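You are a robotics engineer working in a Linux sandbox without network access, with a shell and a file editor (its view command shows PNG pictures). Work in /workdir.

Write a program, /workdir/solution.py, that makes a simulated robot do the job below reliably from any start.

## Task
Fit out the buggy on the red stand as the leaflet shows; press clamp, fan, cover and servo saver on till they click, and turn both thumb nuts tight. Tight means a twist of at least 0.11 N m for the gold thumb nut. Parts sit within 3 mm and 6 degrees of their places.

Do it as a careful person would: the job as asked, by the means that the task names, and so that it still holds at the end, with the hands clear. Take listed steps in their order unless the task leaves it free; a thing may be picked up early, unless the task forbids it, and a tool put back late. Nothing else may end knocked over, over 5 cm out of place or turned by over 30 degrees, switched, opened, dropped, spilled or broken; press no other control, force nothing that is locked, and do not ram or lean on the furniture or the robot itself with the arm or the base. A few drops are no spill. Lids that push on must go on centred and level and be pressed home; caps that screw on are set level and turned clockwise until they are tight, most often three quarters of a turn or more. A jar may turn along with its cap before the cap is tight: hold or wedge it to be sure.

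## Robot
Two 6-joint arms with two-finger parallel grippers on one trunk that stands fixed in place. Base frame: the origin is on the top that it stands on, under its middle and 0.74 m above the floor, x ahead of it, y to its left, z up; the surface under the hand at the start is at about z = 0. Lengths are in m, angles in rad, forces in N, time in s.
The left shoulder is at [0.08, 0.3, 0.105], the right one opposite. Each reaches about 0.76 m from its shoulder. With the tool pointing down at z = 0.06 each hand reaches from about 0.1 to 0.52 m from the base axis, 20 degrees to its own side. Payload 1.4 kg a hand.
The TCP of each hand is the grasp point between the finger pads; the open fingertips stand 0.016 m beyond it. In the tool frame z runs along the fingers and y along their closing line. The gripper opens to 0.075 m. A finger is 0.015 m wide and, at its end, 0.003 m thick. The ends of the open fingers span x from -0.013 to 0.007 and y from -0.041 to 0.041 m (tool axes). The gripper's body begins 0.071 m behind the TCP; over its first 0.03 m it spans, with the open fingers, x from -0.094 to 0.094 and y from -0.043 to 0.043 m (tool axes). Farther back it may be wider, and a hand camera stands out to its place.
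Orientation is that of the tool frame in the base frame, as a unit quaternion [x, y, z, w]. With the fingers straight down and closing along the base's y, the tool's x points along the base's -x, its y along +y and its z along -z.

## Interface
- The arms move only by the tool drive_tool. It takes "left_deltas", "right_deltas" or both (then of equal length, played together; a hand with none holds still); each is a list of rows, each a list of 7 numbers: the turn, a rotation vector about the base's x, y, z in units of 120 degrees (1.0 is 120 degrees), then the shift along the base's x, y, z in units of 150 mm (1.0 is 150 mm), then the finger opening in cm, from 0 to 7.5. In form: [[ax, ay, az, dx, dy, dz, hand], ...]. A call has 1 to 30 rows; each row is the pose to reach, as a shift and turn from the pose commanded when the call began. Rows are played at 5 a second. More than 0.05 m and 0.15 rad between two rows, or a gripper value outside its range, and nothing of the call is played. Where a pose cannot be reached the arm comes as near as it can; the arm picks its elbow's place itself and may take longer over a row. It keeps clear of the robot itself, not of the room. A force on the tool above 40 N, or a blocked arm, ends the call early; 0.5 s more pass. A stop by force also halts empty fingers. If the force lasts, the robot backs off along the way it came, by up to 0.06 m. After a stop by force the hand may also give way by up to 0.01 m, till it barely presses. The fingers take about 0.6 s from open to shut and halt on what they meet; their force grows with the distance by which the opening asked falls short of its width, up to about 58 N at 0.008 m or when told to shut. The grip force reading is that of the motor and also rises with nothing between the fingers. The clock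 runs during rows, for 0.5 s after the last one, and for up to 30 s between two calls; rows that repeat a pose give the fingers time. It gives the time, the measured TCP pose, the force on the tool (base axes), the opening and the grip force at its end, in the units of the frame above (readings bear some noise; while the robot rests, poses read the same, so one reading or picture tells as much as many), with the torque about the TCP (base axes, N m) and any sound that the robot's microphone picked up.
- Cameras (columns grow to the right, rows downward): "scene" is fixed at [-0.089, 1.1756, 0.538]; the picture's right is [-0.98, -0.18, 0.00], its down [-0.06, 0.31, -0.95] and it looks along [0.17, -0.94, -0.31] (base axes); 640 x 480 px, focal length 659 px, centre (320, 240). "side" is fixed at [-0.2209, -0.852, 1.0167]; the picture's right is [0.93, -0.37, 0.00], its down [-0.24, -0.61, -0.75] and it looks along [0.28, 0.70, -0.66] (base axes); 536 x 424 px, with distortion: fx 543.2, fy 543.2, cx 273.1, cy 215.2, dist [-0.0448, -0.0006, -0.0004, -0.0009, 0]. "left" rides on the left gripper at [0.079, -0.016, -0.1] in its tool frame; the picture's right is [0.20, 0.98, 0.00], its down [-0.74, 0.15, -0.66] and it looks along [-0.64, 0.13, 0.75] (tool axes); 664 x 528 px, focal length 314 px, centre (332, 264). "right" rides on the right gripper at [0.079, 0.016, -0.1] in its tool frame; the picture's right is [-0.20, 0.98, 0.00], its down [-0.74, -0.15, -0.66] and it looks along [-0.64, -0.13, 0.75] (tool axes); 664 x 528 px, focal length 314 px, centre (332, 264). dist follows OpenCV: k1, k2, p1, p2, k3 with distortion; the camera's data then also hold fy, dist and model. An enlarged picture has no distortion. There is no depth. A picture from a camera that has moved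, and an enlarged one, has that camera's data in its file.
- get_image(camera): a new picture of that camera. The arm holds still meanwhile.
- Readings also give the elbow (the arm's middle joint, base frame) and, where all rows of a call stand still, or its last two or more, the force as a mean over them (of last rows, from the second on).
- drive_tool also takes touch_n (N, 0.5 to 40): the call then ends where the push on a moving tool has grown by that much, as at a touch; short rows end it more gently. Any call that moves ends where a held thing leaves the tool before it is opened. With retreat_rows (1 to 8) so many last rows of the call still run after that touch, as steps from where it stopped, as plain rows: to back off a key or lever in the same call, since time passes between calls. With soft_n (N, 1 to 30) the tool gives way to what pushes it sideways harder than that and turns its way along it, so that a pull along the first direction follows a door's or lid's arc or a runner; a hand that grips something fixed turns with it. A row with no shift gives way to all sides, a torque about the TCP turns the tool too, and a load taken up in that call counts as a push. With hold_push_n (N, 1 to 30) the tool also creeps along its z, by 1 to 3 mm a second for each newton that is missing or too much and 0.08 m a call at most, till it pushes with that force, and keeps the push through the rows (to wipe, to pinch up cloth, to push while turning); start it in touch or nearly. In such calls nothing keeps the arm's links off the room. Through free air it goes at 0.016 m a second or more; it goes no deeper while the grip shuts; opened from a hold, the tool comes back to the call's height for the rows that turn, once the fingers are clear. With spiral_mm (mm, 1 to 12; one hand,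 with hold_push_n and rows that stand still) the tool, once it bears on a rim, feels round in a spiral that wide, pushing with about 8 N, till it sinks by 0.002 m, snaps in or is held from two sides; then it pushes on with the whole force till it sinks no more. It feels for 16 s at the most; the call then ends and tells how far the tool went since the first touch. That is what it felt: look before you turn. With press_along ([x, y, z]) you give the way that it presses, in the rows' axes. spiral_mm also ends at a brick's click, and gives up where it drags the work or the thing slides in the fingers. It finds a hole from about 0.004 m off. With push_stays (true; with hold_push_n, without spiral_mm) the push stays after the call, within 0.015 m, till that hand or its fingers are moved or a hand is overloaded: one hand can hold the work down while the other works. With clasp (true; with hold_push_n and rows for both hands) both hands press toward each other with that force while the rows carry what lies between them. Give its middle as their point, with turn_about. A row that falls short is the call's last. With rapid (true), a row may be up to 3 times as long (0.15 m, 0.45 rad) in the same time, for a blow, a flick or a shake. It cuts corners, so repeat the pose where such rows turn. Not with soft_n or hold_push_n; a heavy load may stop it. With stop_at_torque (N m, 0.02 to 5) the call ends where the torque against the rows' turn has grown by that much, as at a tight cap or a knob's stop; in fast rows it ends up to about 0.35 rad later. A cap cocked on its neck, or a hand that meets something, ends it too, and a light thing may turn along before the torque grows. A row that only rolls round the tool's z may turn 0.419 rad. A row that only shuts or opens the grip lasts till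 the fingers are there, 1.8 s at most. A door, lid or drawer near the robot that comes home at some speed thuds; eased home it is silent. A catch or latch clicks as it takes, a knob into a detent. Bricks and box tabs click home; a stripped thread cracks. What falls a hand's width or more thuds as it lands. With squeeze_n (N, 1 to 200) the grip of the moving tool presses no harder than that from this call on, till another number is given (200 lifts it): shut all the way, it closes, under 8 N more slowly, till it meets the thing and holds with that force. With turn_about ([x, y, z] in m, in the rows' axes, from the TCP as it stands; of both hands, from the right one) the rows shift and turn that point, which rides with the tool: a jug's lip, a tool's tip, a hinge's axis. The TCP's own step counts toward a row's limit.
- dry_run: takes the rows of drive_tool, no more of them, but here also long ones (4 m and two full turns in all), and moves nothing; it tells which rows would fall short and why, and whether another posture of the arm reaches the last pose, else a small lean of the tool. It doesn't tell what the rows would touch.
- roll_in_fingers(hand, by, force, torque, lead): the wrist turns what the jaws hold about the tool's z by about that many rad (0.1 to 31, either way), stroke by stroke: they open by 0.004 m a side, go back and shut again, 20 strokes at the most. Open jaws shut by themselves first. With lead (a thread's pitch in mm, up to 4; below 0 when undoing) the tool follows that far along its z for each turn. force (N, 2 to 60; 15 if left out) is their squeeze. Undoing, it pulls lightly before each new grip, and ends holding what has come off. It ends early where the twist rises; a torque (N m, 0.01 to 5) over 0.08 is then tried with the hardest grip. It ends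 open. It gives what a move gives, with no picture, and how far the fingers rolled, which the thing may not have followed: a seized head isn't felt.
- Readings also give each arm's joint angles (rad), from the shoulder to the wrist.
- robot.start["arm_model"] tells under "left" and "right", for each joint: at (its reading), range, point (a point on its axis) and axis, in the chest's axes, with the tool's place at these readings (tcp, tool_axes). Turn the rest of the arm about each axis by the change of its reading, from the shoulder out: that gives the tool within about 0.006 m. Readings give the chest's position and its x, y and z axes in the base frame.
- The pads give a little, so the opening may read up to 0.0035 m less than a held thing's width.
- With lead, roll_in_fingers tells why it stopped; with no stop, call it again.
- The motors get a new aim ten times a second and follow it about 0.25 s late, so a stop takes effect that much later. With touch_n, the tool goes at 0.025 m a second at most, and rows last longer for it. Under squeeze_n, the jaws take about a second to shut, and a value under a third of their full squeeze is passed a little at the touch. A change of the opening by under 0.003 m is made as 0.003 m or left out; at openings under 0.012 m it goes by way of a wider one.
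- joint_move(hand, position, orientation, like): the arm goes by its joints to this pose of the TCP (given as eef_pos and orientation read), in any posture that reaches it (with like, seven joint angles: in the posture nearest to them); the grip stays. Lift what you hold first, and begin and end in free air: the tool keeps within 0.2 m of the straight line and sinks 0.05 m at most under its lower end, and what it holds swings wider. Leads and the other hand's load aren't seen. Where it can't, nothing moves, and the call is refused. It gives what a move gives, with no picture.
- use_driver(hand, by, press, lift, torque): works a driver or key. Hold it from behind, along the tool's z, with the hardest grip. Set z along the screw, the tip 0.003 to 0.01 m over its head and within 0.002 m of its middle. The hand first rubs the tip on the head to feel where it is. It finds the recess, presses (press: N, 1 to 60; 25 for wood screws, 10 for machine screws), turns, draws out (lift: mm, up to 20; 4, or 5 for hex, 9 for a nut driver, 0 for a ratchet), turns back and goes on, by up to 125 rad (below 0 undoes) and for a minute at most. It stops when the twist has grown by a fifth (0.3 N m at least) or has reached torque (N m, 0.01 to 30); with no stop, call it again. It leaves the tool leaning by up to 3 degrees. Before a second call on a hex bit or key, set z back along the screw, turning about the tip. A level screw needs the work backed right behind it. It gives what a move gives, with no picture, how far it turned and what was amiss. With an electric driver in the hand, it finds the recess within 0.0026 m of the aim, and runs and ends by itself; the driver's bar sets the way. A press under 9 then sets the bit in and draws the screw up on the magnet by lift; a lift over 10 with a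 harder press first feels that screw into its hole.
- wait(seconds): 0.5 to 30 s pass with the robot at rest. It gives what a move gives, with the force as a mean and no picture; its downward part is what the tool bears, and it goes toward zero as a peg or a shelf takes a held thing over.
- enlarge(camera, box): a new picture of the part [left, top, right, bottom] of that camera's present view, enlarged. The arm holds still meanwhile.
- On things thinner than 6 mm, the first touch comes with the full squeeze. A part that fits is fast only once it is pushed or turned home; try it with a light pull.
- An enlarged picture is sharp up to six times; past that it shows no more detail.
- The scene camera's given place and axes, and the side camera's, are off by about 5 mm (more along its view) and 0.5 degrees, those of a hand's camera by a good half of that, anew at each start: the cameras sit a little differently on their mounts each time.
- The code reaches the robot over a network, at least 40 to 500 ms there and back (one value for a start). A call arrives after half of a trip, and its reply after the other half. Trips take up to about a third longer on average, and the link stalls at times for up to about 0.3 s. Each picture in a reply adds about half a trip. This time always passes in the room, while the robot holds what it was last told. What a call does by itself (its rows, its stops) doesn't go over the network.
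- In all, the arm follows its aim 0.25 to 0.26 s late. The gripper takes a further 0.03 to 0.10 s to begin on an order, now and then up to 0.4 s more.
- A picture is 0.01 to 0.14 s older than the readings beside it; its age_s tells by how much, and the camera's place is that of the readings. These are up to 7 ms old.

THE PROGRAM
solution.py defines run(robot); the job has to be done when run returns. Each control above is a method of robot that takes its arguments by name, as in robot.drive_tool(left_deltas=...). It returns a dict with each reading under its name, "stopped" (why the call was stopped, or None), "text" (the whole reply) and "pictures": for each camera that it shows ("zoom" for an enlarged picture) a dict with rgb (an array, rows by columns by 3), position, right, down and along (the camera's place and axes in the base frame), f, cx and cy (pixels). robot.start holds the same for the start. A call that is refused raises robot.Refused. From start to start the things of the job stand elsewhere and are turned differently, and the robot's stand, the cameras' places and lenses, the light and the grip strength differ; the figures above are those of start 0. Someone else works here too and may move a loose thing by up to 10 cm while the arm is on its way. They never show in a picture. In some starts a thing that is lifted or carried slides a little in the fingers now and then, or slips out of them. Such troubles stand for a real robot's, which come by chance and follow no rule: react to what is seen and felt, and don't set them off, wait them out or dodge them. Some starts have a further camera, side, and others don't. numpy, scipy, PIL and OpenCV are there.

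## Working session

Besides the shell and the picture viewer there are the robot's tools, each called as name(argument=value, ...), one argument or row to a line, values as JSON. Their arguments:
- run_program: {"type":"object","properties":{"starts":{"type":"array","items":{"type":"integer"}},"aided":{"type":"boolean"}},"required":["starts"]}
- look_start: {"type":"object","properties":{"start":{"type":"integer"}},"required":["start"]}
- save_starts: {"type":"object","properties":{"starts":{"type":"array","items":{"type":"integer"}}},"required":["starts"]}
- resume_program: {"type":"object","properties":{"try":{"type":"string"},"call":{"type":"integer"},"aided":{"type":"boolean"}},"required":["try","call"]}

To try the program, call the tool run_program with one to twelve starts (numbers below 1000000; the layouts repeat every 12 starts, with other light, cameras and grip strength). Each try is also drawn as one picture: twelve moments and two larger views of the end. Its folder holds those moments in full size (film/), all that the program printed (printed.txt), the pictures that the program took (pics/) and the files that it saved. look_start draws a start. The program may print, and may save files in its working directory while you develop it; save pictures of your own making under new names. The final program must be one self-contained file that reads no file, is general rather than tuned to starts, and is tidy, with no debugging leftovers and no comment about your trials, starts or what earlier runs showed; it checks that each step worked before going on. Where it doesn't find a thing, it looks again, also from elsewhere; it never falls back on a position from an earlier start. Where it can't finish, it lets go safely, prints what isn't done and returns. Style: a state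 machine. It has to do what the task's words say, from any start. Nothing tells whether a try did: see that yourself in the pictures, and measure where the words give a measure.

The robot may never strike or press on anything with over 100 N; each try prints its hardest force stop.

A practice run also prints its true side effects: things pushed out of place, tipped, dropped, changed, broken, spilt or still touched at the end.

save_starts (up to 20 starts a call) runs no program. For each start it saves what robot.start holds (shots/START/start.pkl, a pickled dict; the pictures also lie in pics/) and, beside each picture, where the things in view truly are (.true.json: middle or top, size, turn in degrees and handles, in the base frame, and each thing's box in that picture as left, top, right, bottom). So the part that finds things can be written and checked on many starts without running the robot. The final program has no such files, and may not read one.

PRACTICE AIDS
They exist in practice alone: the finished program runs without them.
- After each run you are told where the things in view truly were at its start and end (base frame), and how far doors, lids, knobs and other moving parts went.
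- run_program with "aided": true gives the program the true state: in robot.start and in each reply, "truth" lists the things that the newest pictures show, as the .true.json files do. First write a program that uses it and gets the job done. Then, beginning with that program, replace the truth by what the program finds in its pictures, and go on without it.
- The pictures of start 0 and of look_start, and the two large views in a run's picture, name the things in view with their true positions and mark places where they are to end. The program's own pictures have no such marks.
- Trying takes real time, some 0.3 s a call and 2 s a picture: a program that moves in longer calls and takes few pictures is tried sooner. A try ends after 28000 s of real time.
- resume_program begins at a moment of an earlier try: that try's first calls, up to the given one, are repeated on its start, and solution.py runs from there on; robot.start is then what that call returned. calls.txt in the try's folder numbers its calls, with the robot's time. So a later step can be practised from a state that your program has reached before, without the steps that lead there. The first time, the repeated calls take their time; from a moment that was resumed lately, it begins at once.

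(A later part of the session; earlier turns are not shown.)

run_program(
  starts=[56,57,58,59,60,61,62,63,64,65,66,67],
  aided=true,
)

```text
start 56: the program ran to its end; ended at 2065 s after 950 calls; force stops 0; side effects: none; picture: runs/040_start56/film.png
truly, at the start (base frame, m): silver buggy motor middle [0.438, -0.06, 0.018], turned 67.0 degrees; orange speed controller middle [0.424, 0.298, 0.012], turned 41.0 degrees; purple receiver middle [0.434, 0.372, 0.008], turned -144.0 degrees; red banded servo middle [0.464, 0.083, 0.021], turned 83.0 degrees; long stick pack middle [0.34, -0.095, 0.012], turned -70.0 degrees; blue battery strap middle [0.187, -0.148, 0.007], turned -19.0 degrees; red finned motor clamp middle [0.529, -0.171, 0.013], turned -120.0 degrees; black cooling fan middle [0.119, 0.233, 0.006], turned -172.0 degrees; clear receiver cover middle [0.177, -0.053, 0.01], turned 113.0 degrees; white servo saver middle [0.434, 0.227, 0.006], turned -6.0 degrees; gold thumb nut middle [0.225, 0.103, 0.006], turned -11.0 degrees; gold thumb nut middle [0.327, -0.193, 0.006], turned -87.0 degrees; front right buggy wheel middle [0.407, 0.225, 0.062], turned to -0.0 degrees (shut 0.0, open 360.0); club address label middle [0.5, -0.308, 0.075], turned -90.0 degrees; boxed bearings middle [0.392, -0.348, 0.012], turned -90.0 degrees; boxed shocks middle [0.342, -0.27, 0.011], turned -90.0 degrees
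truly, at the end (base frame, m): silver buggy motor middle [0.354, 0.027, 0.063], turned 0.0 degrees; orange speed controller middle [0.351, 0.078, 0.055], turned -90.0 degrees; purple receiver middle [0.351, 0.126, 0.051], turned -90.0 degrees; red banded servo middle [0.351, 0.171, 0.064], turned -90.0 degrees; long stick pack middle [0.285, 0.095, 0.055], turned -90.0 degrees; blue battery strap middle [0.283, 0.096, 0.074], turned -90.0 degrees; red finned motor clamp middle [0.35, 0.027, 0.077], turned -90.0 degrees; black cooling fan middle [0.351, 0.078, 0.069], turned 90.0 degrees; clear receiver cover middle [0.352, 0.126, 0.053], turned -90.0 degrees; white servo saver middle [0.341, 0.179, 0.086], turned -90.0 degrees; gold thumb nut middle [0.284, 0.015, 0.076], turned -115.0 degrees; gold thumb nut middle [0.284, 0.175, 0.076], turned -128.0 degrees; brown spares carton left bottom flap middle [0.25, -0.485, 0.008], turned to 0.0 degrees (shut 90.0, open 0.0); brown spares carton front bottom flap middle [0.246, -0.515, 0.002], turned to 0.0 degrees (shut 90.0, open 0.0); brown spares carton left wall middle [0.332, -0.485, 0.008], turned to 2.0 degrees (shut 90.0, open 0.0); brown spares carton middle [0.332, -0.515, 0.002], turned -90.0 degrees
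truly, parts that move: front right buggy wheel turns from 0 (shut) to 360 (open) degrees: -0 at the start, -0 to 0.3 on the way, 0.1 at the end; front left buggy wheel turns from 0 (shut) to 360 (open) degrees: -0 at the start, -0 to -0 on the way, -0 at the end; rear right buggy wheel turns from 0 (shut) to 360 (open) degrees: -0 at the start, -0 to -0 on the way, -0 at the end; rear left buggy wheel turns from 0 (shut) to 360 (open) degrees: -0 at the start, -0 to -0 on the way, -0 at the end; brown spares carton left bottom flap turns from 90 (shut) to 0 (open) degrees: 0 at the start, 0 to 0 on the way, 0 at the end; brown spares carton left wall turns from 90 (shut) to 0 (open) degrees: 2 at the start, 2 to 2 on the way, 2 at the end; brown spares carton front bottom flap turns from 90 (shut) to 0 (open) degrees: 0 at the start, 0 to 0 on the way, 0 at the end; door lever turns from 0 (shut) to 40 (open) degrees: -0 at the start, -0 to -0 on the way, -0 at the end
12 of 12 parts are fitted.

start 57: the program ran to its end; ended at 2038 s after 978 calls; force stops 0; side effects: none; picture: runs/040_start57/film.png
truly, at the start (base frame, m): silver buggy motor middle [0.415, -0.186, 0.018], turned 94.0 degrees; orange speed controller middle [0.355, 0.242, 0.012], turned 103.0 degrees; purple receiver middle [0.254, 0.342, 0.008], turned -19.0 degrees; red banded servo middle [0.074, 0.143, 0.021], turned -156.0 degrees; long stick pack middle [0.132, -0.009, 0.012], turned 101.0 degrees; blue battery strap middle [0.151, -0.179, 0.007], turned -14.0 degrees; red finned motor clamp middle [0.396, -0.059, 0.013], turned 95.0 degrees; black cooling fan middle [0.432, 0.25, 0.006], turned 71.0 degrees; white servo saver middle [0.139, 0.202, 0.006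], turned -157.0 degrees; gold thumb nut middle [0.285, -0.163, 0.006], turned -4.0 degrees; gold thumb nut middle [0.015, 0.088, 0.006], turned -146.0 degrees; club address label middle [0.45, -0.358, 0.075], turned -90.0 degrees; label feeder middle [0.476, -0.358, 0.038], turned -90.0 degrees; front right buggy wheel middle [0.357, 0.175, 0.062], turned to -0.0 degrees (shut 0.0, open 360.0); boxed shocks middle [0.292, -0.32, 0.011], turned -90.0 degrees; boxed bearings middle [0.342, -0.398, 0.012], turned -90.0 degrees
truly, at the end (base frame, m): silver buggy motor middle [0.304, -0.023, 0.063], turned 0.0 degrees; orange speed controller middle [0.301, 0.028, 0.055], turned -90.0 degrees; purple receiver middle [0.301, 0.076, 0.051], turned -90.0 degrees; red banded servo middle [0.301, 0.121, 0.064], turned -90.0 degrees; long stick pack middle [0.232, 0.045, 0.055], turned -90.0 degrees; blue battery strap middle [0.234, 0.045, 0.074], turned 90.0 degrees; red finned motor clamp middle [0.3, -0.023, 0.077], turned 89.0 degrees; black cooling fan middle [0.301, 0.028, 0.069], turned 0.0 degrees; clear receiver cover middle [0.302, 0.076, 0.053], turned 90.0 degrees; white servo saver middle [0.291, 0.129, 0.086], turned -90.0 degrees; gold thumb nut middle [0.234, -0.036, 0.076], turned 27.0 degrees; gold thumb nut middle [0.233, 0.124, 0.076], turned -11.0 degrees; brown spares carton left bottom flap middle [0.2, -0.535, 0.008], turned to 0.0 degrees (shut 90.0, open 0.0); brown spares carton left wall middle [0.282, -0.535, 0.008], turned to 2.0 degrees (shut 90.0, open 0.0); brown spares carton front bottom flap middle [0.196, -0.565, 0.002], turned to 0.0 degrees (shut 90.0, open 0.0); boxed servo middle [0.192, -0.398, 0.013], turned -90.0 degrees
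truly, parts that move: front right buggy wheel turns from 0 (shut) to 360 (open) degrees: -0 at the start, -0 to -0 on the way, 0 at the end; front left buggy wheel turns from 0 (shut) to 360 (open) degrees: -0 at the start, -0 to -0 on the way, 0 at the end; brown spares carton left bottom flap turns from 90 (shut) to 0 (open) degrees: 0 at the start, 0 to 0 on the way, 0 at the end; rear right buggy wheel turns from 0 (shut) to 360 (open) degrees: -0 at the start, -0 to -0 on the way, 0 at the end; rear left buggy wheel turns from 0 (shut) to 360 (open) degrees: -0 at the start, -0 to -0 on the way, 0 at the end; brown spares carton left wall turns from 90 (shut) to 0 (open) degrees: 2 at the start, 2 to 2 on the way, 2 at the end; brown spares carton front bottom flap turns from 90 (shut) to 0 (open) degrees: 0 at the start, 0 to 0 on the way, 0 at the end
12 of 12 parts are fitted.

start 58: the program ran to its end; ended at 1935 s after 853 calls; force stops 0; side effects: none; picture: runs/040_start58/film.png
truly, at the start (base frame, m): silver buggy motor middle [0.412, -0.019, 0.018], turned 138.0 degrees; orange speed controller middle [0.307, 0.222, 0.012], turned 135.0 degrees; purple receiver middle [0.121, 0.122, 0.008], turned 110.0 degrees; red banded servo middle [0.146, 0.234, 0.021], turned -151.0 degrees; long stick pack middle [0.186, -0.159, 0.012], turned -15.0 degrees; blue battery strap middle [0.191, -0.226, 0.007], turned 1.0 degrees; red finned motor clamp middle [0.39, -0.151, 0.013], turned 117.0 degrees; black cooling fan middle [0.352, 0.289, 0.006], turned 177.0 degrees; clear receiver cover middle [0.116, -0.006, 0.01], turned -91.0 degrees; white servo saver middle [0.178, 0.024, 0.006], turned -27.0 degrees; gold thumb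 nut middle [0.298, 0.284, 0.006], turned 53.0 degrees; gold thumb nut middle [0.364, -0.3, 0.006], turned 135.0 degrees; club address label middle [0.45, -0.358, 0.075], turned -90.0 degrees; label feeder middle [0.476, -0.358, 0.038], turned -90.0 degrees; front right buggy wheel middle [0.357, 0.175, 0.062], turned to -0.0 degrees (shut 0.0, open 360.0); boxed shocks middle [0.292, -0.32, 0.011], turned -90.0 degrees
truly, at the end (base frame, m): silver buggy motor middle [0.304, -0.022, 0.063], turned 0.0 degrees; orange speed controller middle [0.302, 0.028, 0.055], turned 90.0 degrees; purple receiver middle [0.302, 0.076, 0.051], turned -90.0 degrees; red banded servo middle [0.302, 0.121, 0.064], turned -90.0 degrees; long stick pack middle [0.234, 0.045, 0.055], turned -90.0 degrees; blue battery strap middle [0.234, 0.045, 0.074], turned 90.0 degrees; red finned motor clamp middle [0.3, -0.023, 0.077], turned 90.0 degrees; black cooling fan middle [0.302, 0.028, 0.069], turned 91.0 degrees; clear receiver cover middle [0.302, 0.076, 0.053], turned 90.0 degrees; white servo saver middle [0.292, 0.129, 0.086], turned -89.0 degrees; gold thumb nut middle [0.234, 0.125, 0.076], turned 114.0 degrees; gold thumb nut middle [0.234, -0.035, 0.076], turned 110.0 degrees; brown spares carton left bottom flap middle [0.2, -0.535, 0.008], turned to 0.0 degrees (shut 90.0, open 0.0); brown spares carton left wall middle [0.282, -0.535, 0.008], turned to 2.0 degrees (shut 90.0, open 0.0); brown spares carton front bottom flap middle [0.196, -0.565, 0.002], turned to 0.0 degrees (shut 90.0, open 0.0); boxed servo middle [0.192, -0.398, 0.013], turned -90.0 degrees
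truly, parts that move: front right buggy wheel turns from 0 (shut) to 360 (open) degrees: -0 at the start, -0 to -0 on the way, -0 at the end; front left buggy wheel turns from 0 (shut) to 360 (open) degrees: -0 at the start, -0 to 0.6 on the way, 0.6 at the end; rear right buggy wheel turns from 0 (shut) to 360 (open) degrees: -0 at the start, -0 to -0 on the way, -0 at the end; rear left buggy wheel turns from 0 (shut) to 360 (open) degrees: -0 at the start, -0 to -0 on the way, -0 at the end; brown spares carton left bottom flap turns from 90 (shut) to 0 (open) degrees: 0 at the start, 0 to 0 on the way, 0 at the end; brown spares carton left wall turns from 90 (shut) to 0 (open) degrees: 2 at the start, 2 to 2 on the way, 2 at the end; brown spares carton front bottom flap turns from 90 (shut) to 0 (open) degrees: 0 at the start, 0 to 0 on the way, 0 at the end
12 of 12 parts are fitted.

start 59: the program ran to its end; ended at 1428 s after 647 calls; force stops 0; side effects: none; picture: runs/040_start59/film.png
truly, at the start (base frame, m): silver buggy motor middle [0.269, -0.157, 0.018], turned -8.0 degrees; orange speed controller middle [0.31, -0.077, 0.012], turned 32.0 degrees; purple receiver middle [0.428, 0.025, 0.008], turned 163.0 degrees; red banded servo middle [0.185, 0.246, 0.021], turned -100.0 degrees; long stick pack middle [0.117, -0.137, 0.012], turned -33.0 degrees; blue battery strap middle [0.368, -0.269, 0.007], turned 89.0 degrees; red finned motor clamp middle [0.448, -0.23, 0.013], turned 95.0 degrees; black cooling fan middle [0.272, 0.206, 0.006], turned -175.0 degrees; clear receiver cover middle [0.162, 0.324, 0.01], turned -164.0 degrees; white servo saver middle [0.37, -0.011, 0.006], turned 55.0 degrees; gold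 thumb nut middle [0.378, 0.317, 0.006], turned -20.0 degrees; gold thumb nut middle [0.384, -0.087, 0.006], turned 109.0 degrees; club address label middle [0.45, -0.358, 0.075], turned -90.0 degrees; label feeder middle [0.476, -0.358, 0.038], turned -90.0 degrees; front right buggy wheel middle [0.357, 0.175, 0.062], turned to -0.0 degrees (shut 0.0, open 360.0); boxed shocks middle [0.292, -0.32, 0.011], turned -90.0 degrees
truly, at the end (base frame, m): silver buggy motor middle [0.304, -0.024, 0.063], turned 0.0 degrees; orange speed controller middle [0.302, 0.027, 0.055], turned 90.0 degrees; purple receiver middle [0.302, 0.075, 0.051], turned -90.0 degrees; red banded servo middle [0.419, 0.085, 0.021], turned 130.0 degrees; long stick pack middle [0.117, -0.137, 0.012], turned -33.0 degrees; blue battery strap middle [-0.032, 0.135, 0.007], turned 10.0 degrees; red finned motor clamp middle [0.3, -0.023, 0.077], turned 90.0 degrees; black cooling fan middle [0.302, 0.027, 0.069], turned 91.0 degrees; clear receiver cover middle [0.143, 0.284, 0.01], turned 165.0 degrees; white servo saver middle [0.37, -0.011, 0.006], turned 55.0 degrees; gold thumb nut middle [0.364, 0.323, 0.006], turned -19.0 degrees; gold thumb nut middle [0.384, -0.087, 0.006], turned 109.0 degrees; front left buggy wheel middle [0.183, 0.175, 0.062], turned to 0.0 degrees (shut 0.0, open 360.0); buggy chassis middle [0.27, 0.054, 0.076], turned -90.0 degrees; front right buggy wheel middle [0.357, 0.175, 0.062], turned to 0.0 degrees (shut 0.0, open 360.0); rear left buggy wheel middle [0.183, -0.085, 0.062], turned to 0.0 degrees (shut 0.0, open 360.0)
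truly, parts that move: front right buggy wheel turns from 0 (shut) to 360 (open) degrees: -0 at the start, -0 to -0 on the way, 0 at the end; front left buggy wheel turns from 0 (shut) to 360 (open) degrees: -0 at the start, -0 to -0 on the way, 0 at the end; rear right buggy wheel turns from 0 (shut) to 360 (open) degrees: -0 at the start, -0 to -0 on the way, 0 at the end; rear left buggy wheel turns from 0 (shut) to 360 (open) degrees: -0 at the start, -0 to -0 on the way, 0 at the end; brown spares carton left bottom flap turns from 90 (shut) to 0 (open) degrees: 0 at the start, 0 to 0 on the way, 0 at the end; brown spares carton left wall turns from 90 (shut) to 0 (open) degrees: 2 at the start, 2 to 2 on the way, 2 at the end; brown spares carton front bottom flap turns from 90 (shut) to 0 (open) degrees: 0 at the start, 0 to 0 on the way, 0 at the end

start 60: the program ran to its end; ended at 2078 s after 1068 calls; force stops 0; side effects: none; picture: runs/040_start60/film.png
truly, at the start (base frame, m): silver buggy motor middle [0.443, -0.128, 0.018], turned 143.0 degrees; orange speed controller middle [0.433, 0.221, 0.012], turned -56.0 degrees; purple receiver middle [0.275, 0.191, 0.008], turned -146.0 degrees; red banded servo middle [0.018, 0.131, 0.021], turned -117.0 degrees; long stick pack middle [0.136, -0.084, 0.012], turned 150.0 degrees; blue battery strap middle [0.185, -0.185, 0.007], turned -3.0 degrees; red finned motor clamp middle [0.384, -0.251, 0.013], turned -30.0 degrees; black cooling fan middle [0.326, 0.214, 0.006], turned 95.0 degrees; clear receiver cover middle [0.184, 0.25, 0.01], turned 82.0 degrees; white servo saver middle [0.357, 0.263, 0.006], turned -55.0 degrees; gold thumb nut middle [0.3, 0.297, 0.006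], turned 148.0 degrees; gold thumb nut middle [0.254, -0.083, 0.006], turned -115.0 degrees; club address label middle [0.45, -0.358, 0.075], turned -90.0 degrees; label feeder middle [0.476, -0.358, 0.038], turned -90.0 degrees; front right buggy wheel middle [0.357, 0.175, 0.062], turned to -0.0 degrees (shut 0.0, open 360.0); boxed shocks middle [0.292, -0.32, 0.011], turned -90.0 degrees
truly, at the end (base frame, m): silver buggy motor middle [0.304, -0.023, 0.063], turned 0.0 degrees; orange speed controller middle [0.302, 0.028, 0.055], turned -90.0 degrees; purple receiver middle [0.302, 0.076, 0.051], turned -90.0 degrees; red banded servo middle [0.302, 0.121, 0.064], turned -90.0 degrees; long stick pack middle [0.234, 0.046, 0.055], turned -90.0 degrees; blue battery strap middle [0.234, 0.045, 0.074], turned -90.0 degrees; red finned motor clamp middle [0.3, -0.023, 0.077], turned 90.0 degrees; black cooling fan middle [0.302, 0.028, 0.069], turned 0.0 degrees; clear receiver cover middle [0.302, 0.076, 0.053], turned -90.0 degrees; white servo saver middle [0.292, 0.129, 0.086], turned -91.0 degrees; gold thumb nut middle [0.234, -0.035, 0.076], turned -155.0 degrees; gold thumb nut middle [0.234, 0.125, 0.076], turned 9.0 degrees; brown spares carton left bottom flap middle [0.2, -0.535, 0.008], turned to 0.0 degrees (shut 90.0, open 0.0); brown spares carton left wall middle [0.282, -0.535, 0.008], turned to 2.0 degrees (shut 90.0, open 0.0); boxed servo middle [0.192, -0.398, 0.013], turned -90.0 degrees; boxed pinions middle [0.275, -0.398, 0.01], turned -90.0 degrees
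truly, parts that move: front right buggy wheel turns from 0 (shut) to 360 (open) degrees: -0 at the start, -0 to -0 on the way, 0 at the end; front left buggy wheel turns from 0 (shut) to 360 (open) degrees: -0 at the start, -0 to -0 on the way, 0 at the end; rear right buggy wheel turns from 0 (shut) to 360 (open) degrees: -0 at the start, -0 to -0 on the way, 0 at the end; rear left buggy wheel turns from 0 (shut) to 360 (open) degrees: -0 at the start, -1.2 to -0 on the way, -1.2 at the end; brown spares carton left bottom flap turns from 90 (shut) to 0 (open) degrees: 0 at the start, 0 to 0 on the way, 0 at the end; brown spares carton left wall turns from 90 (shut) to 0 (open) degrees: 2 at the start, 2 to 2 on the way, 2 at the end; brown spares carton front bottom flap turns from 90 (shut) to 0 (open) degrees: 0 at the start, 0 to 0 on the way, 0 at the end
12 of 12 parts are fitted.

start 61: the simulator could not run this start; take another

start 62: the program ran to its end; ended at 2165 s after 1068 calls; force stops 0; side effects: none; picture: runs/040_start62/film.png
truly, at the start (base frame, m): silver buggy motor middle [0.51, -0.198, 0.018], turned 6.0 degrees; orange speed controller middle [0.37, 0.212, 0.012], turned -88.0 degrees; purple receiver middle [0.411, 0.029, 0.008], turned -6.0 degrees; red banded servo middle [0.305, 0.271, 0.021], turned 104.0 degrees; long stick pack middle [0.249, -0.122, 0.012], turned 34.0 degrees; blue battery strap middle [0.235, -0.237, 0.007], turned -17.0 degrees; red finned motor clamp middle [0.372, -0.17, 0.013], turned 90.0 degrees; black cooling fan middle [0.296, 0.189, 0.006], turned 7.0 degrees; white servo saver middle [0.12, -0.069, 0.006], turned -152.0 degrees; gold thumb nut middle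 [0.061, -0.07, 0.006], turned -77.0 degrees; gold thumb nut middle [0.044, 0.109, 0.006], turned 3.0 degrees; club address label middle [0.45, -0.358, 0.075], turned -90.0 degrees; label feeder middle [0.476, -0.358, 0.038], turned -90.0 degrees; front right buggy wheel middle [0.357, 0.175, 0.062], turned to -0.0 degrees (shut 0.0, open 360.0); boxed shocks middle [0.292, -0.32, 0.011], turned -90.0 degrees; boxed bearings middle [0.342, -0.398, 0.012], turned -90.0 degrees
truly, at the end (base frame, m): silver buggy motor middle [0.304, -0.024, 0.063], turned -1.0 degrees; orange speed controller middle [0.301, 0.027, 0.055], turned 90.0 degrees; purple receiver middle [0.302, 0.075, 0.051], turned -90.0 degrees; red banded servo middle [0.301, 0.121, 0.064], turned -90.0 degrees; long stick pack middle [0.234, 0.044, 0.055], turned -90.0 degrees; blue battery strap middle [0.234, 0.045, 0.074], turned 90.0 degrees; red finned motor clamp middle [0.3, -0.023, 0.077], turned 89.0 degrees; black cooling fan middle [0.301, 0.027, 0.069], turned 0.0 degrees; clear receiver cover middle [0.302, 0.076, 0.053], turned -90.0 degrees; white servo saver middle [0.291, 0.129, 0.086], turned -89.0 degrees; gold thumb nut middle [0.234, 0.124, 0.076], turned -51.0 degrees; gold thumb nut middle [0.234, -0.036, 0.076], turned 26.0 degrees; brown spares carton left bottom flap middle [0.2, -0.535, 0.008], turned to 0.0 degrees (shut 90.0, open 0.0); brown spares carton left wall middle [0.282, -0.535, 0.008], turned to 2.0 degrees (shut 90.0, open 0.0); boxed servo middle [0.192, -0.398, 0.013], turned -90.0 degrees; brown spares carton front bottom flap middle [0.196, -0.565, 0.002], turned to 0.0 degrees (shut 90.0, open 0.0)
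truly, parts that move: front right buggy wheel turns from 0 (shut) to 360 (open) degrees: -0 at the start, -0 to -0 on the way, -0 at the end; front left buggy wheel turns from 0 (shut) to 360 (open) degrees: -0 at the start, -0 to -0 on the way, -0 at the end; brown spares carton left bottom flap turns from 90 (shut) to 0 (open) degrees: 0 at the start, 0 to 0 on the way, 0 at the end; rear right buggy wheel turns from 0 (shut) to 360 (open) degrees: -0 at the start, -0 to 10.8 on the way, 10.8 at the end; rear left buggy wheel turns from 0 (shut) to 360 (open) degrees: -0 at the start, -0 to -0 on the way, -0 at the end; brown spares carton left wall turns from 90 (shut) to 0 (open) degrees: 2 at the start, 2 to 2 on the way, 2 at the end; brown spares carton front bottom flap turns from 90 (shut) to 0 (open) degrees: 0 at the start, 0 to 0 on the way, 0 at the end; door lever turns from 0 (shut) to 40 (open) degrees: -0 at the start, -0 to -0 on the way, -0 at the end
12 of 12 parts are fitted.

start 63: the program ran to its end; ended at 2270 s after 992 calls; force stops 0; side effects: none; picture: runs/040_start63/film.png
truly, at the start (base frame, m): silver buggy motor middle [0.49, 0.076, 0.018], turned -179.0 degrees; orange speed controller middle [0.362, 0.163, 0.012], turned -133.0 degrees; purple receiver middle [0.412, 0.23, 0.008], turned -97.0 degrees; red banded servo middle [0.209, 0.221, 0.021], turned -179.0 degrees; long stick pack middle [0.348, -0.134, 0.012], turned 48.0 degrees; blue battery strap middle [0.199, -0.113, 0.007], turned 98.0 degrees; red finned motor clamp middle [0.606, -0.146, 0.013], turned 64.0 degrees; black cooling fan middle [0.482, 0.179, 0.006], turned -144.0 degrees; clear receiver cover middle [0.111, 0.157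, 0.01], turned 55.0 degrees; white servo saver middle [0.146, 0.067, 0.006], turned 165.0 degrees; gold thumb nut middle [0.423, 0.015, 0.006], turned 0.0 degrees; gold thumb nut middle [0.463, -0.11, 0.006], turned -52.0 degrees; boxed shocks middle [0.342, -0.32, 0.011], turned -90.0 degrees; club address label middle [0.5, -0.358, 0.075], turned -90.0 degrees; front right buggy wheel middle [0.407, 0.175, 0.062], turned to -0.0 degrees (shut 0.0, open 360.0); boxed bearings middle [0.392, -0.398, 0.012], turned -90.0 degrees
truly, at the end (base frame, m): silver buggy motor middle [0.354, -0.023, 0.063], turned 0.0 degrees; orange speed controller middle [0.352, 0.027, 0.055], turned 90.0 degrees; purple receiver middle [0.353, 0.076, 0.051], turned -90.0 degrees; red banded servo middle [0.352, 0.121, 0.064], turned -90.0 degrees; long stick pack middle [0.285, 0.046, 0.055], turned -90.0 degrees; blue battery strap middle [0.284, 0.045, 0.074], turned 89.0 degrees; red finned motor clamp middle [0.35, -0.023, 0.077], turned -91.0 degrees; black cooling fan middle [0.352, 0.027, 0.069], turned 180.0 degrees; clear receiver cover middle [0.352, 0.076, 0.053], turned 90.0 degrees; white servo saver middle [0.342, 0.129, 0.086], turned -91.0 degrees; gold thumb nut middle [0.284, -0.035, 0.076], turned -93.0 degrees; gold thumb nut middle [0.284, 0.125, 0.076], turned -155.0 degrees; brown spares carton left bottom flap middle [0.25, -0.535, 0.008], turned to 0.0 degrees (shut 90.0, open 0.0); brown spares carton front bottom flap middle [0.246, -0.565, 0.002], turned to 0.0 degrees (shut 90.0, open 0.0); boxed servo middle [0.242, -0.398, 0.013], turned -90.0 degrees; brown spares carton left wall middle [0.332, -0.535, 0.008], turned to 2.0 degrees (shut 90.0, open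 0.0)
truly, parts that move: front right buggy wheel turns from 0 (shut) to 360 (open) degrees: -0 at the start, -0 to -0 on the way, -0 at the end; front left buggy wheel turns from 0 (shut) to 360 (open) degrees: -0 at the start, -0 to -0 on the way, -0 at the end; rear right buggy wheel turns from 0 (shut) to 360 (open) degrees: -0 at the start, -0 to -0 on the way, 0 at the end; rear left buggy wheel turns from 0 (shut) to 360 (open) degrees: -0 at the start, -0 to -0 on the way, -0 at the end; brown spares carton left bottom flap turns from 90 (shut) to 0 (open) degrees: 0 at the start, 0 to 0 on the way, 0 at the end; brown spares carton front bottom flap turns from 90 (shut) to 0 (open) degrees: 0 at the start, 0 to 0 on the way, 0 at the end; brown spares carton left wall turns from 90 (shut) to 0 (open) degrees: 2 at the start, 2 to 2 on the way, 2 at the end
12 of 12 parts are fitted.

start 64: the program ran to its end; ended at 2686 s after 1164 calls; force stops 0; side effects: none; picture: runs/040_start64/film.png
truly, at the start (base frame, m): silver buggy motor middle [0.417, -0.024, 0.018], turned -165.0 degrees; orange speed controller middle [0.138, 0.213, 0.012], turned -74.0 degrees; purple receiver middle [0.193, 0.297, 0.008], turned 110.0 degrees; red banded servo middle [0.112, 0.112, 0.021], turned 19.0 degrees; long stick pack middle [0.219, -0.136, 0.012], turned -152.0 degrees; blue battery strap middle [0.308, -0.226, 0.007], turned 2.0 degrees; red finned motor clamp middle [0.377, -0.158, 0.013], turned -132.0 degrees; black cooling fan middle [0.424, 0.037, 0.006], turned 70.0 degrees; clear receiver cover middle [0.295, 0.213, 0.01], turned -12.0 degrees; white servo saver middle [0.342, 0.301, 0.006], turned 34.0 degrees;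 gold thumb nut middle [0.194, 0.167, 0.006], turned -55.0 degrees; gold thumb nut middle [0.11, -0.102, 0.006], turned 74.0 degrees; club address label middle [0.45, -0.358, 0.075], turned -90.0 degrees; label feeder middle [0.476, -0.358, 0.038], turned -90.0 degrees; front right buggy wheel middle [0.357, 0.175, 0.062], turned to -0.0 degrees (shut 0.0, open 360.0); boxed shocks middle [0.292, -0.32, 0.011], turned -90.0 degrees
truly, at the end (base frame, m): silver buggy motor middle [0.304, -0.023, 0.063], turned 0.0 degrees; orange speed controller middle [0.301, 0.028, 0.055], turned -90.0 degrees; purple receiver middle [0.302, 0.076, 0.051], turned -90.0 degrees; red banded servo middle [0.302, 0.121, 0.064], turned -90.0 degrees; long stick pack middle [0.235, 0.045, 0.055], turned -90.0 degrees; blue battery strap middle [0.234, 0.046, 0.074], turned -90.0 degrees; red finned motor clamp middle [0.3, -0.023, 0.077], turned -90.0 degrees; black cooling fan middle [0.301, 0.028, 0.069], turned 180.0 degrees; clear receiver cover middle [0.302, 0.076, 0.053], turned -90.0 degrees; white servo saver middle [0.292, 0.129, 0.086], turned -90.0 degrees; gold thumb nut middle [0.234, 0.125, 0.076], turned 15.0 degrees; gold thumb nut middle [0.234, -0.035, 0.076], turned 23.0 degrees; brown spares carton left bottom flap middle [0.2, -0.535, 0.008], turned to 0.0 degrees (shut 90.0, open 0.0); brown spares carton left wall middle [0.282, -0.535, 0.008], turned to 2.0 degrees (shut 90.0, open 0.0); brown spares carton front bottom flap middle [0.196, -0.565, 0.002], turned to 0.0 degrees (shut 90.0, open 0.0); boxed servo middle [0.192, -0.398, 0.013], turned -90.0 degrees
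truly, parts that move: front right buggy wheel turns from 0 (shut) to 360 (open) degrees: -0 at the start, -0 to -0 on the way, 0 at the end; front left buggy wheel turns from 0 (shut) to 360 (open) degrees: -0 at the start, -0 to -0 on the way, 0 at the end; rear right buggy wheel turns from 0 (shut) to 360 (open) degrees: -0 at the start, -0 to -0 on the way, 0 at the end; rear left buggy wheel turns from 0 (shut) to 360 (open) degrees: -0 at the start, -0 to 2.2 on the way, 2.2 at the end; brown spares carton left bottom flap turns from 90 (shut) to 0 (open) degrees: 0 at the start, 0 to 0 on the way, 0 at the end; brown spares carton left wall turns from 90 (shut) to 0 (open) degrees: 2 at the start, 2 to 2 on the way, 2 at the end; brown spares carton front bottom flap turns from 90 (shut) to 0 (open) degrees: 0 at the start, 0 to 0 on the way, 0 at the end
12 of 12 parts are fitted.

start 65: the program ran to its end; ended at 1986 s after 899 calls; force stops 0; side effects: none; picture: runs/040_start65/film.png
truly, at the start (base frame, m): silver buggy motor middle [0.143, 0.093, 0.018], turned -133.0 degrees; orange speed controller middle [0.126, 0.421, 0.012], turned 117.0 degrees; purple receiver middle [0.438, 0.422, 0.008], turned 106.0 degrees; red banded servo middle [0.359, 0.453, 0.021], turned 141.0 degrees; long stick pack middle [0.368, 0.073, 0.012], turned -10.0 degrees; blue battery strap middle [0.327, -0.099, 0.007], turned 2.0 degrees; red finned motor clamp middle [0.405, -0.01, 0.013], turned 121.0 degrees; black cooling fan middle [0.138, 0.229, 0.006], turned 86.0 degrees; clear receiver cover middle [0.191, 0.328, 0.01], turned 161.0 degrees; white servo saver middle [0.375, 0.396, 0.006], turned 6.0 degrees; gold thumb nut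 middle [0.317, 0.323, 0.006], turned -103.0 degrees; gold thumb nut middle [0.419, 0.306, 0.006], turned 128.0 degrees; front right buggy wheel middle [0.407, 0.325, 0.062], turned to -0.3 degrees (shut 0.0, open 360.0); boxed bearings middle [0.392, -0.248, 0.012], turned -90.0 degrees; buggy chassis middle [0.32, 0.204, 0.076], turned -90.0 degrees; club address label middle [0.5, -0.208, 0.075], turned -90.0 degrees
truly, at the end (base frame, m): silver buggy motor middle [0.353, 0.127, 0.063], turned 0.0 degrees; orange speed controller middle [0.352, 0.178, 0.055], turned 90.0 degrees; purple receiver middle [0.352, 0.227, 0.051], turned -90.0 degrees; red banded servo middle [0.351, 0.271, 0.064], turned -90.0 degrees; long stick pack middle [0.283, 0.196, 0.055], turned -90.0 degrees; blue battery strap middle [0.284, 0.196, 0.074], turned 90.0 degrees; red finned motor clamp middle [0.35, 0.127, 0.077], turned -90.0 degrees; black cooling fan middle [0.352, 0.178, 0.069], turned 180.0 degrees; clear receiver cover middle [0.352, 0.226, 0.053], turned 90.0 degrees; white servo saver middle [0.341, 0.279, 0.086], turned -90.0 degrees; gold thumb nut middle [0.284, 0.275, 0.076], turned -152.0 degrees; gold thumb nut middle [0.284, 0.115, 0.076], turned 78.0 degrees; front left buggy wheel middle [0.233, 0.325, 0.062], turned to 0.0 degrees (shut 0.0, open 360.0); brown spares carton back bottom flap middle [0.246, -0.555, 0.011], turned to 0.0 degrees (shut 90.0, open 0.0); brown spares carton back wall middle [0.332, -0.555, 0.011], turned to 178.0 degrees (shut 90.0, open 0.0); brown spares carton front bottom flap middle [0.246, -0.415, 0.002], turned to 0.0 degrees (shut 90.0, open 0.0)
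truly, parts that move: front right buggy wheel turns from 0 (shut) to 360 (open) degrees: -0.3 at the start, -0.3 to -0.3 on the way, -0.3 at the end; front left buggy wheel turns from 0 (shut) to 360 (open) degrees: 0 at the start, 0 to 0 on the way, 0 at the end; rear right buggy wheel turns from 0 (shut) to 360 (open) degrees: 0 at the start, 0 to 0 on the way, 0 at the end; rear left buggy wheel turns from 0 (shut) to 360 (open) degrees: 0 at the start, 0 to 0 on the way, 0 at the end; brown spares carton back bottom flap turns from 90 (shut) to 0 (open) degrees: 0 at the start, 0 to 0 on the way, 0 at the end; brown spares carton back wall turns from 90 (shut) to 0 (open) degrees: 178 at the start, 178 to 178 on the way, 178 at the end; brown spares carton front bottom flap turns from 90 (shut) to 0 (open) degrees: 0 at the start, 0 to 0 on the way, 0 at the end; brown spares carton left bottom flap turns from 90 (shut) to 0 (open) degrees: 0 at the start, 0 to 0 on the way, 0 at the end
12 of 12 parts are fitted.

start 66: the program ran to its end; ended at 789 s after 290 calls; force stops 0; side effects: none; picture: runs/040_start66/film.png
truly, at the start (base frame, m): silver buggy motor middle [0.585, -0.146, 0.018], turned -88.0 degrees; orange speed controller middle [0.414, 0.293, 0.012], turned 170.0 degrees; purple receiver middle [0.306, 0.354, 0.008], turned 123.0 degrees; red banded servo middle [0.277, 0.3, 0.021], turned 110.0 degrees; long stick pack middle [0.208, -0.085, 0.012], turned -11.0 degrees; blue battery strap middle [0.243, -0.189, 0.007], turned 21.0 degrees; red finned motor clamp middle [0.444, 0.004, 0.013], turned 58.0 degrees; black cooling fan middle [0.427, 0.097, 0.006], turned 42.0 degrees; clear receiver cover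 middle [0.188, 0.258, 0.01], turned -89.0 degrees; white servo saver middle [0.186, 0.16, 0.006], turned 58.0 degrees; gold thumb nut middle [0.272, 0.201, 0.006], turned 105.0 degrees; front right buggy wheel middle [0.407, 0.225, 0.062], turned to -0.0 degrees (shut 0.0, open 360.0); club address label middle [0.5, -0.308, 0.075], turned -90.0 degrees; boxed bearings middle [0.392, -0.348, 0.012], turned -90.0 degrees; boxed shocks middle [0.342, -0.27, 0.011], turned -90.0 degrees; boxed pinions middle [0.325, -0.348, 0.01], turned -90.0 degrees
truly, at the end (base frame, m): silver buggy motor middle [0.764, 0.023, 0.02], turned 41.0 degrees; orange speed controller middle [0.414, 0.293, 0.012], turned 170.0 degrees; purple receiver middle [0.306, 0.354, 0.008], turned 123.0 degrees; red banded servo middle [0.277, 0.3, 0.021], turned 110.0 degrees; long stick pack middle [0.208, -0.085, 0.012], turned -11.0 degrees; blue battery strap middle [0.243, -0.189, 0.007], turned 21.0 degrees; red finned motor clamp middle [0.444, 0.004, 0.013], turned 58.0 degrees; black cooling fan middle [0.427, 0.097, 0.006], turned 42.0 degrees; clear receiver cover middle [0.188, 0.258, 0.01], turned -89.0 degrees; white servo saver middle [0.186, 0.16, 0.006], turned 58.0 degrees; gold thumb nut middle [0.272, 0.201, 0.006], turned 105.0 degrees; front left buggy wheel middle [0.233, 0.225, 0.062], turned to -0.0 degrees (shut 0.0, open 360.0); buggy chassis middle [0.32, 0.104, 0.076], turned -90.0 degrees; rear left buggy wheel middle [0.233, -0.035, 0.062], turned to -0.0 degrees (shut 0.0, open 360.0); front right buggy wheel middle [0.407, 0.225, 0.062], turned to -0.0 degrees (shut 0.0, open 360.0); rear right buggy wheel middle [0.407, -0.035, 0.062], turned to -0.0 degrees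 (shut 0.0, open 360.0)
truly, parts that move: front right buggy wheel turns from 0 (shut) to 360 (open) degrees: -0 at the start, -0 to -0 on the way, -0 at the end; front left buggy wheel turns from 0 (shut) to 360 (open) degrees: -0 at the start, -0 to -0 on the way, -0 at the end; rear right buggy wheel turns from 0 (shut) to 360 (open) degrees: -0 at the start, -0 to -0 on the way, -0 at the end; rear left buggy wheel turns from 0 (shut) to 360 (open) degrees: -0 at the start, -0 to -0 on the way, -0 at the end; brown spares carton left bottom flap turns from 90 (shut) to 0 (open) degrees: 0 at the start, 0 to 0 on the way, 0 at the end; brown spares carton front bottom flap turns from 90 (shut) to 0 (open) degrees: 0 at the start, 0 to 0 on the way, 0 at the end; brown spares carton left wall turns from 90 (shut) to 0 (open) degrees: 2 at the start, 2 to 2 on the way, 2 at the end; brown spares carton back bottom flap turns from 90 (shut) to 0 (open) degrees: 0 at the start, 0 to 0 on the way, 0 at the end

start 67: the program ran to its end; ended at 1723 s after 861 calls; force stops 0; side effects: none; picture: runs/040_start67/film.png
truly, at the start (base frame, m): silver buggy motor middle [0.359, 0.091, 0.018], turned 157.0 degrees; orange speed controller middle [0.081, 0.531, 0.012], turned 8.0 degrees; purple receiver middle [0.217, 0.322, 0.008], turned 81.0 degrees; red banded servo middle [0.454, 0.617, 0.021], turned -88.0 degrees; long stick pack middle [0.204, 0.087, 0.012], turned 1.0 degrees; blue battery strap middle [0.365, 0.015, 0.007], turned -6.0 degrees; red finned motor clamp middle [0.509, 0.189, 0.013], turned 132.0 degrees; black cooling fan middle [0.453, 0.311, 0.006], turned 99.0 degrees; clear receiver cover middle [0.554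, 0.563, 0.01], turned 123.0 degrees; white servo saver middle [0.384, 0.179, 0.006], turned -169.0 degrees; gold thumb nut middle [0.287, 0.453, 0.006], turned -101.0 degrees; gold thumb nut middle [0.45, 0.227, 0.006], turned 0.0 degrees; buggy chassis middle [0.32, 0.304, 0.076], turned -90.0 degrees; brown spares carton left top flap middle [0.414, -0.285, 0.008], turned to 0.0 degrees (shut 90.0, open 0.0); brown spares carton front top flap middle [0.418, -0.315, 0.002], turned to 0.0 degrees (shut 90.0, open 0.0); brown spares carton left wall middle [0.332, -0.285, 0.008], turned to 2.0 degrees (shut 90.0, open 0.0)
truly, at the end (base frame, m): silver buggy motor middle [0.354, 0.226, 0.063], turned 0.0 degrees; orange speed controller middle [0.352, 0.278, 0.055], turned -90.0 degrees; purple receiver middle [0.351, 0.326, 0.051], turned -90.0 degrees; red banded servo middle [0.352, 0.371, 0.064], turned -90.0 degrees; long stick pack middle [0.283, 0.295, 0.055], turned -90.0 degrees; blue battery strap middle [0.284, 0.296, 0.074], turned 90.0 degrees; red finned motor clamp middle [0.349, 0.227, 0.077], turned 90.0 degrees; black cooling fan middle [0.352, 0.278, 0.069], turned -179.0 degrees; clear receiver cover middle [0.352, 0.326, 0.053], turned 90.0 degrees; white servo saver middle [0.342, 0.379, 0.086], turned -90.0 degrees; gold thumb nut middle [0.284, 0.375, 0.076], turned -132.0 degrees; gold thumb nut middle [0.283, 0.215, 0.076], turned -18.0 degrees; front left buggy wheel middle [0.233, 0.425, 0.062], turned to 0.0 degrees (shut 0.0, open 360.0); brown spares carton back bottom flap middle [0.246, -0.455, 0.011], turned to 0.0 degrees (shut 90.0, open 0.0); front right buggy wheel middle [0.407, 0.425, 0.062], turned to 0.0 degrees (shut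 0.0, open 360.0); brown spares carton back wall middle [0.332, -0.455, 0.011], turned to 178.0 degrees (shut 90.0, open 0.0)
truly, parts that move: brown spares carton left top flap turns from 90 (shut) to 0 (open) degrees: 0 at the start, 0 to 0 on the way, 0 at the end; brown spares carton front top flap turns from 90 (shut) to 0 (open) degrees: 0 at the start, 0 to 0 on the way, 0 at the end; brown spares carton left wall turns from 90 (shut) to 0 (open) degrees: 2 at the start, 2 to 2 on the way, 2 at the end; rear right buggy wheel turns from 0 (shut) to 360 (open) degrees: -0 at the start, -0.1 to -0 on the way, -0.1 at the end; front right buggy wheel turns from 0 (shut) to 360 (open) degrees: -0 at the start, -0 to -0 on the way, 0 at the end; rear left buggy wheel turns from 0 (shut) to 360 (open) degrees: -0 at the start, -0 to -0 on the way, 0 at the end; front left buggy wheel turns from 0 (shut) to 360 (open) degrees: -0 at the start, -0 to -0 on the way, 0 at the end; brown spares carton back bottom flap turns from 90 (shut) to 0 (open) degrees: 0 at the start, 0 to 0 on the way, 0 at the end
12 of 12 parts are fitted.
```

```bash
cd /workdir; cp -r src bak/src_run040; for s in 56 57 58 59 60 62 63 64 65 66 67; do echo "== $s: $(tail -1 runs/040_start$s/out.txt | cut -c1-60)"; grep TROUBLE runs/040_start$s/out.txt | cut -c1-130; done
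```

```text
== 56: 950 2424s END cpu 314.3 step 12
571 1877s TROUBLE the fingers did not close on the servo saver as they should
== 57: 978 2401s END cpu 319.8 step 12
201 1111s TROUBLE the clamp is not where it was
273 1234s TROUBLE the speed controller is not where it was
448 1508s TROUBLE the left arm stopped: stopped in row 5 (left hand): the held thing left the tool; the commanded pose is now the 
545 1726s TROUBLE the left arm stopped: a pose was out of reach
== 58: 853 2354s END cpu 302.8 step 12
325 1389s TROUBLE the cover is not where it was
== 59: 647 2047s END cpu 340.6 step 5
343 1560s TROUBLE the left arm stopped: stopped in row 14 (left hand): the held thing left the tool; the commanded pose is now the
605 1990s TROUBLE there is no way to take the cover
610 1998s TROUBLE there is no way to take the cover
614 2006s TROUBLE there is no way to take the cover
619 2014s TROUBLE there is no way to take the cover
623 2018s TROUBLE there is no way to take the cover
628 2025s TROUBLE there is no way to take the cover
632 2029s TROUBLE there is no way to take the cover
637 2036s TROUBLE there is no way to take the cover
642 2042s TROUBLE there is no way to take the cover
646 2047s TROUBLE there is no way to take the cover
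== 60: 1068 2445s END cpu 301.8 step 12
200 1064s TROUBLE the clamp is not where it was
823 2045s TROUBLE the strap does not go into its place
== 62: 1068 2614s END cpu 400.7 step 12
202 1242s TROUBLE the right arm stopped: stopped in row 6 (right hand): the held thing left the tool; the commanded pose is now th
220 1287s TROUBLE the fingers do not get round the clamp
235 1326s TROUBLE the fingers did not close on the clamp as they should
254 1387s TROUBLE the fingers did not close on the clamp as they should
270 1431s TROUBLE the fingers did not close on the clamp as they should
314 1571s TROUBLE the fingers did not close on the clamp as they should
== 63: 992 2508s END cpu 351.3 step 12
167 1047s TROUBLE the fingers did not close on the strap as they should
== 64: 1164 2769s END cpu 388.6 step 12
== 65: 899 2339s END cpu 295.0 step 12
== 66: 290 1784s END cpu 341.2 step 0
130 996s TROUBLE the right arm stopped: stopped in row 6 (right hand): the held thing left the tool; the commanded pose is now the
147 1059s TROUBLE the right arm stopped: stopped in row 9 (right hand): the held thing left the tool; the commanded pose is now th
== 67: 861 2222s END cpu 279.9 step 12
166 942s TROUBLE the motor has not gone home
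```

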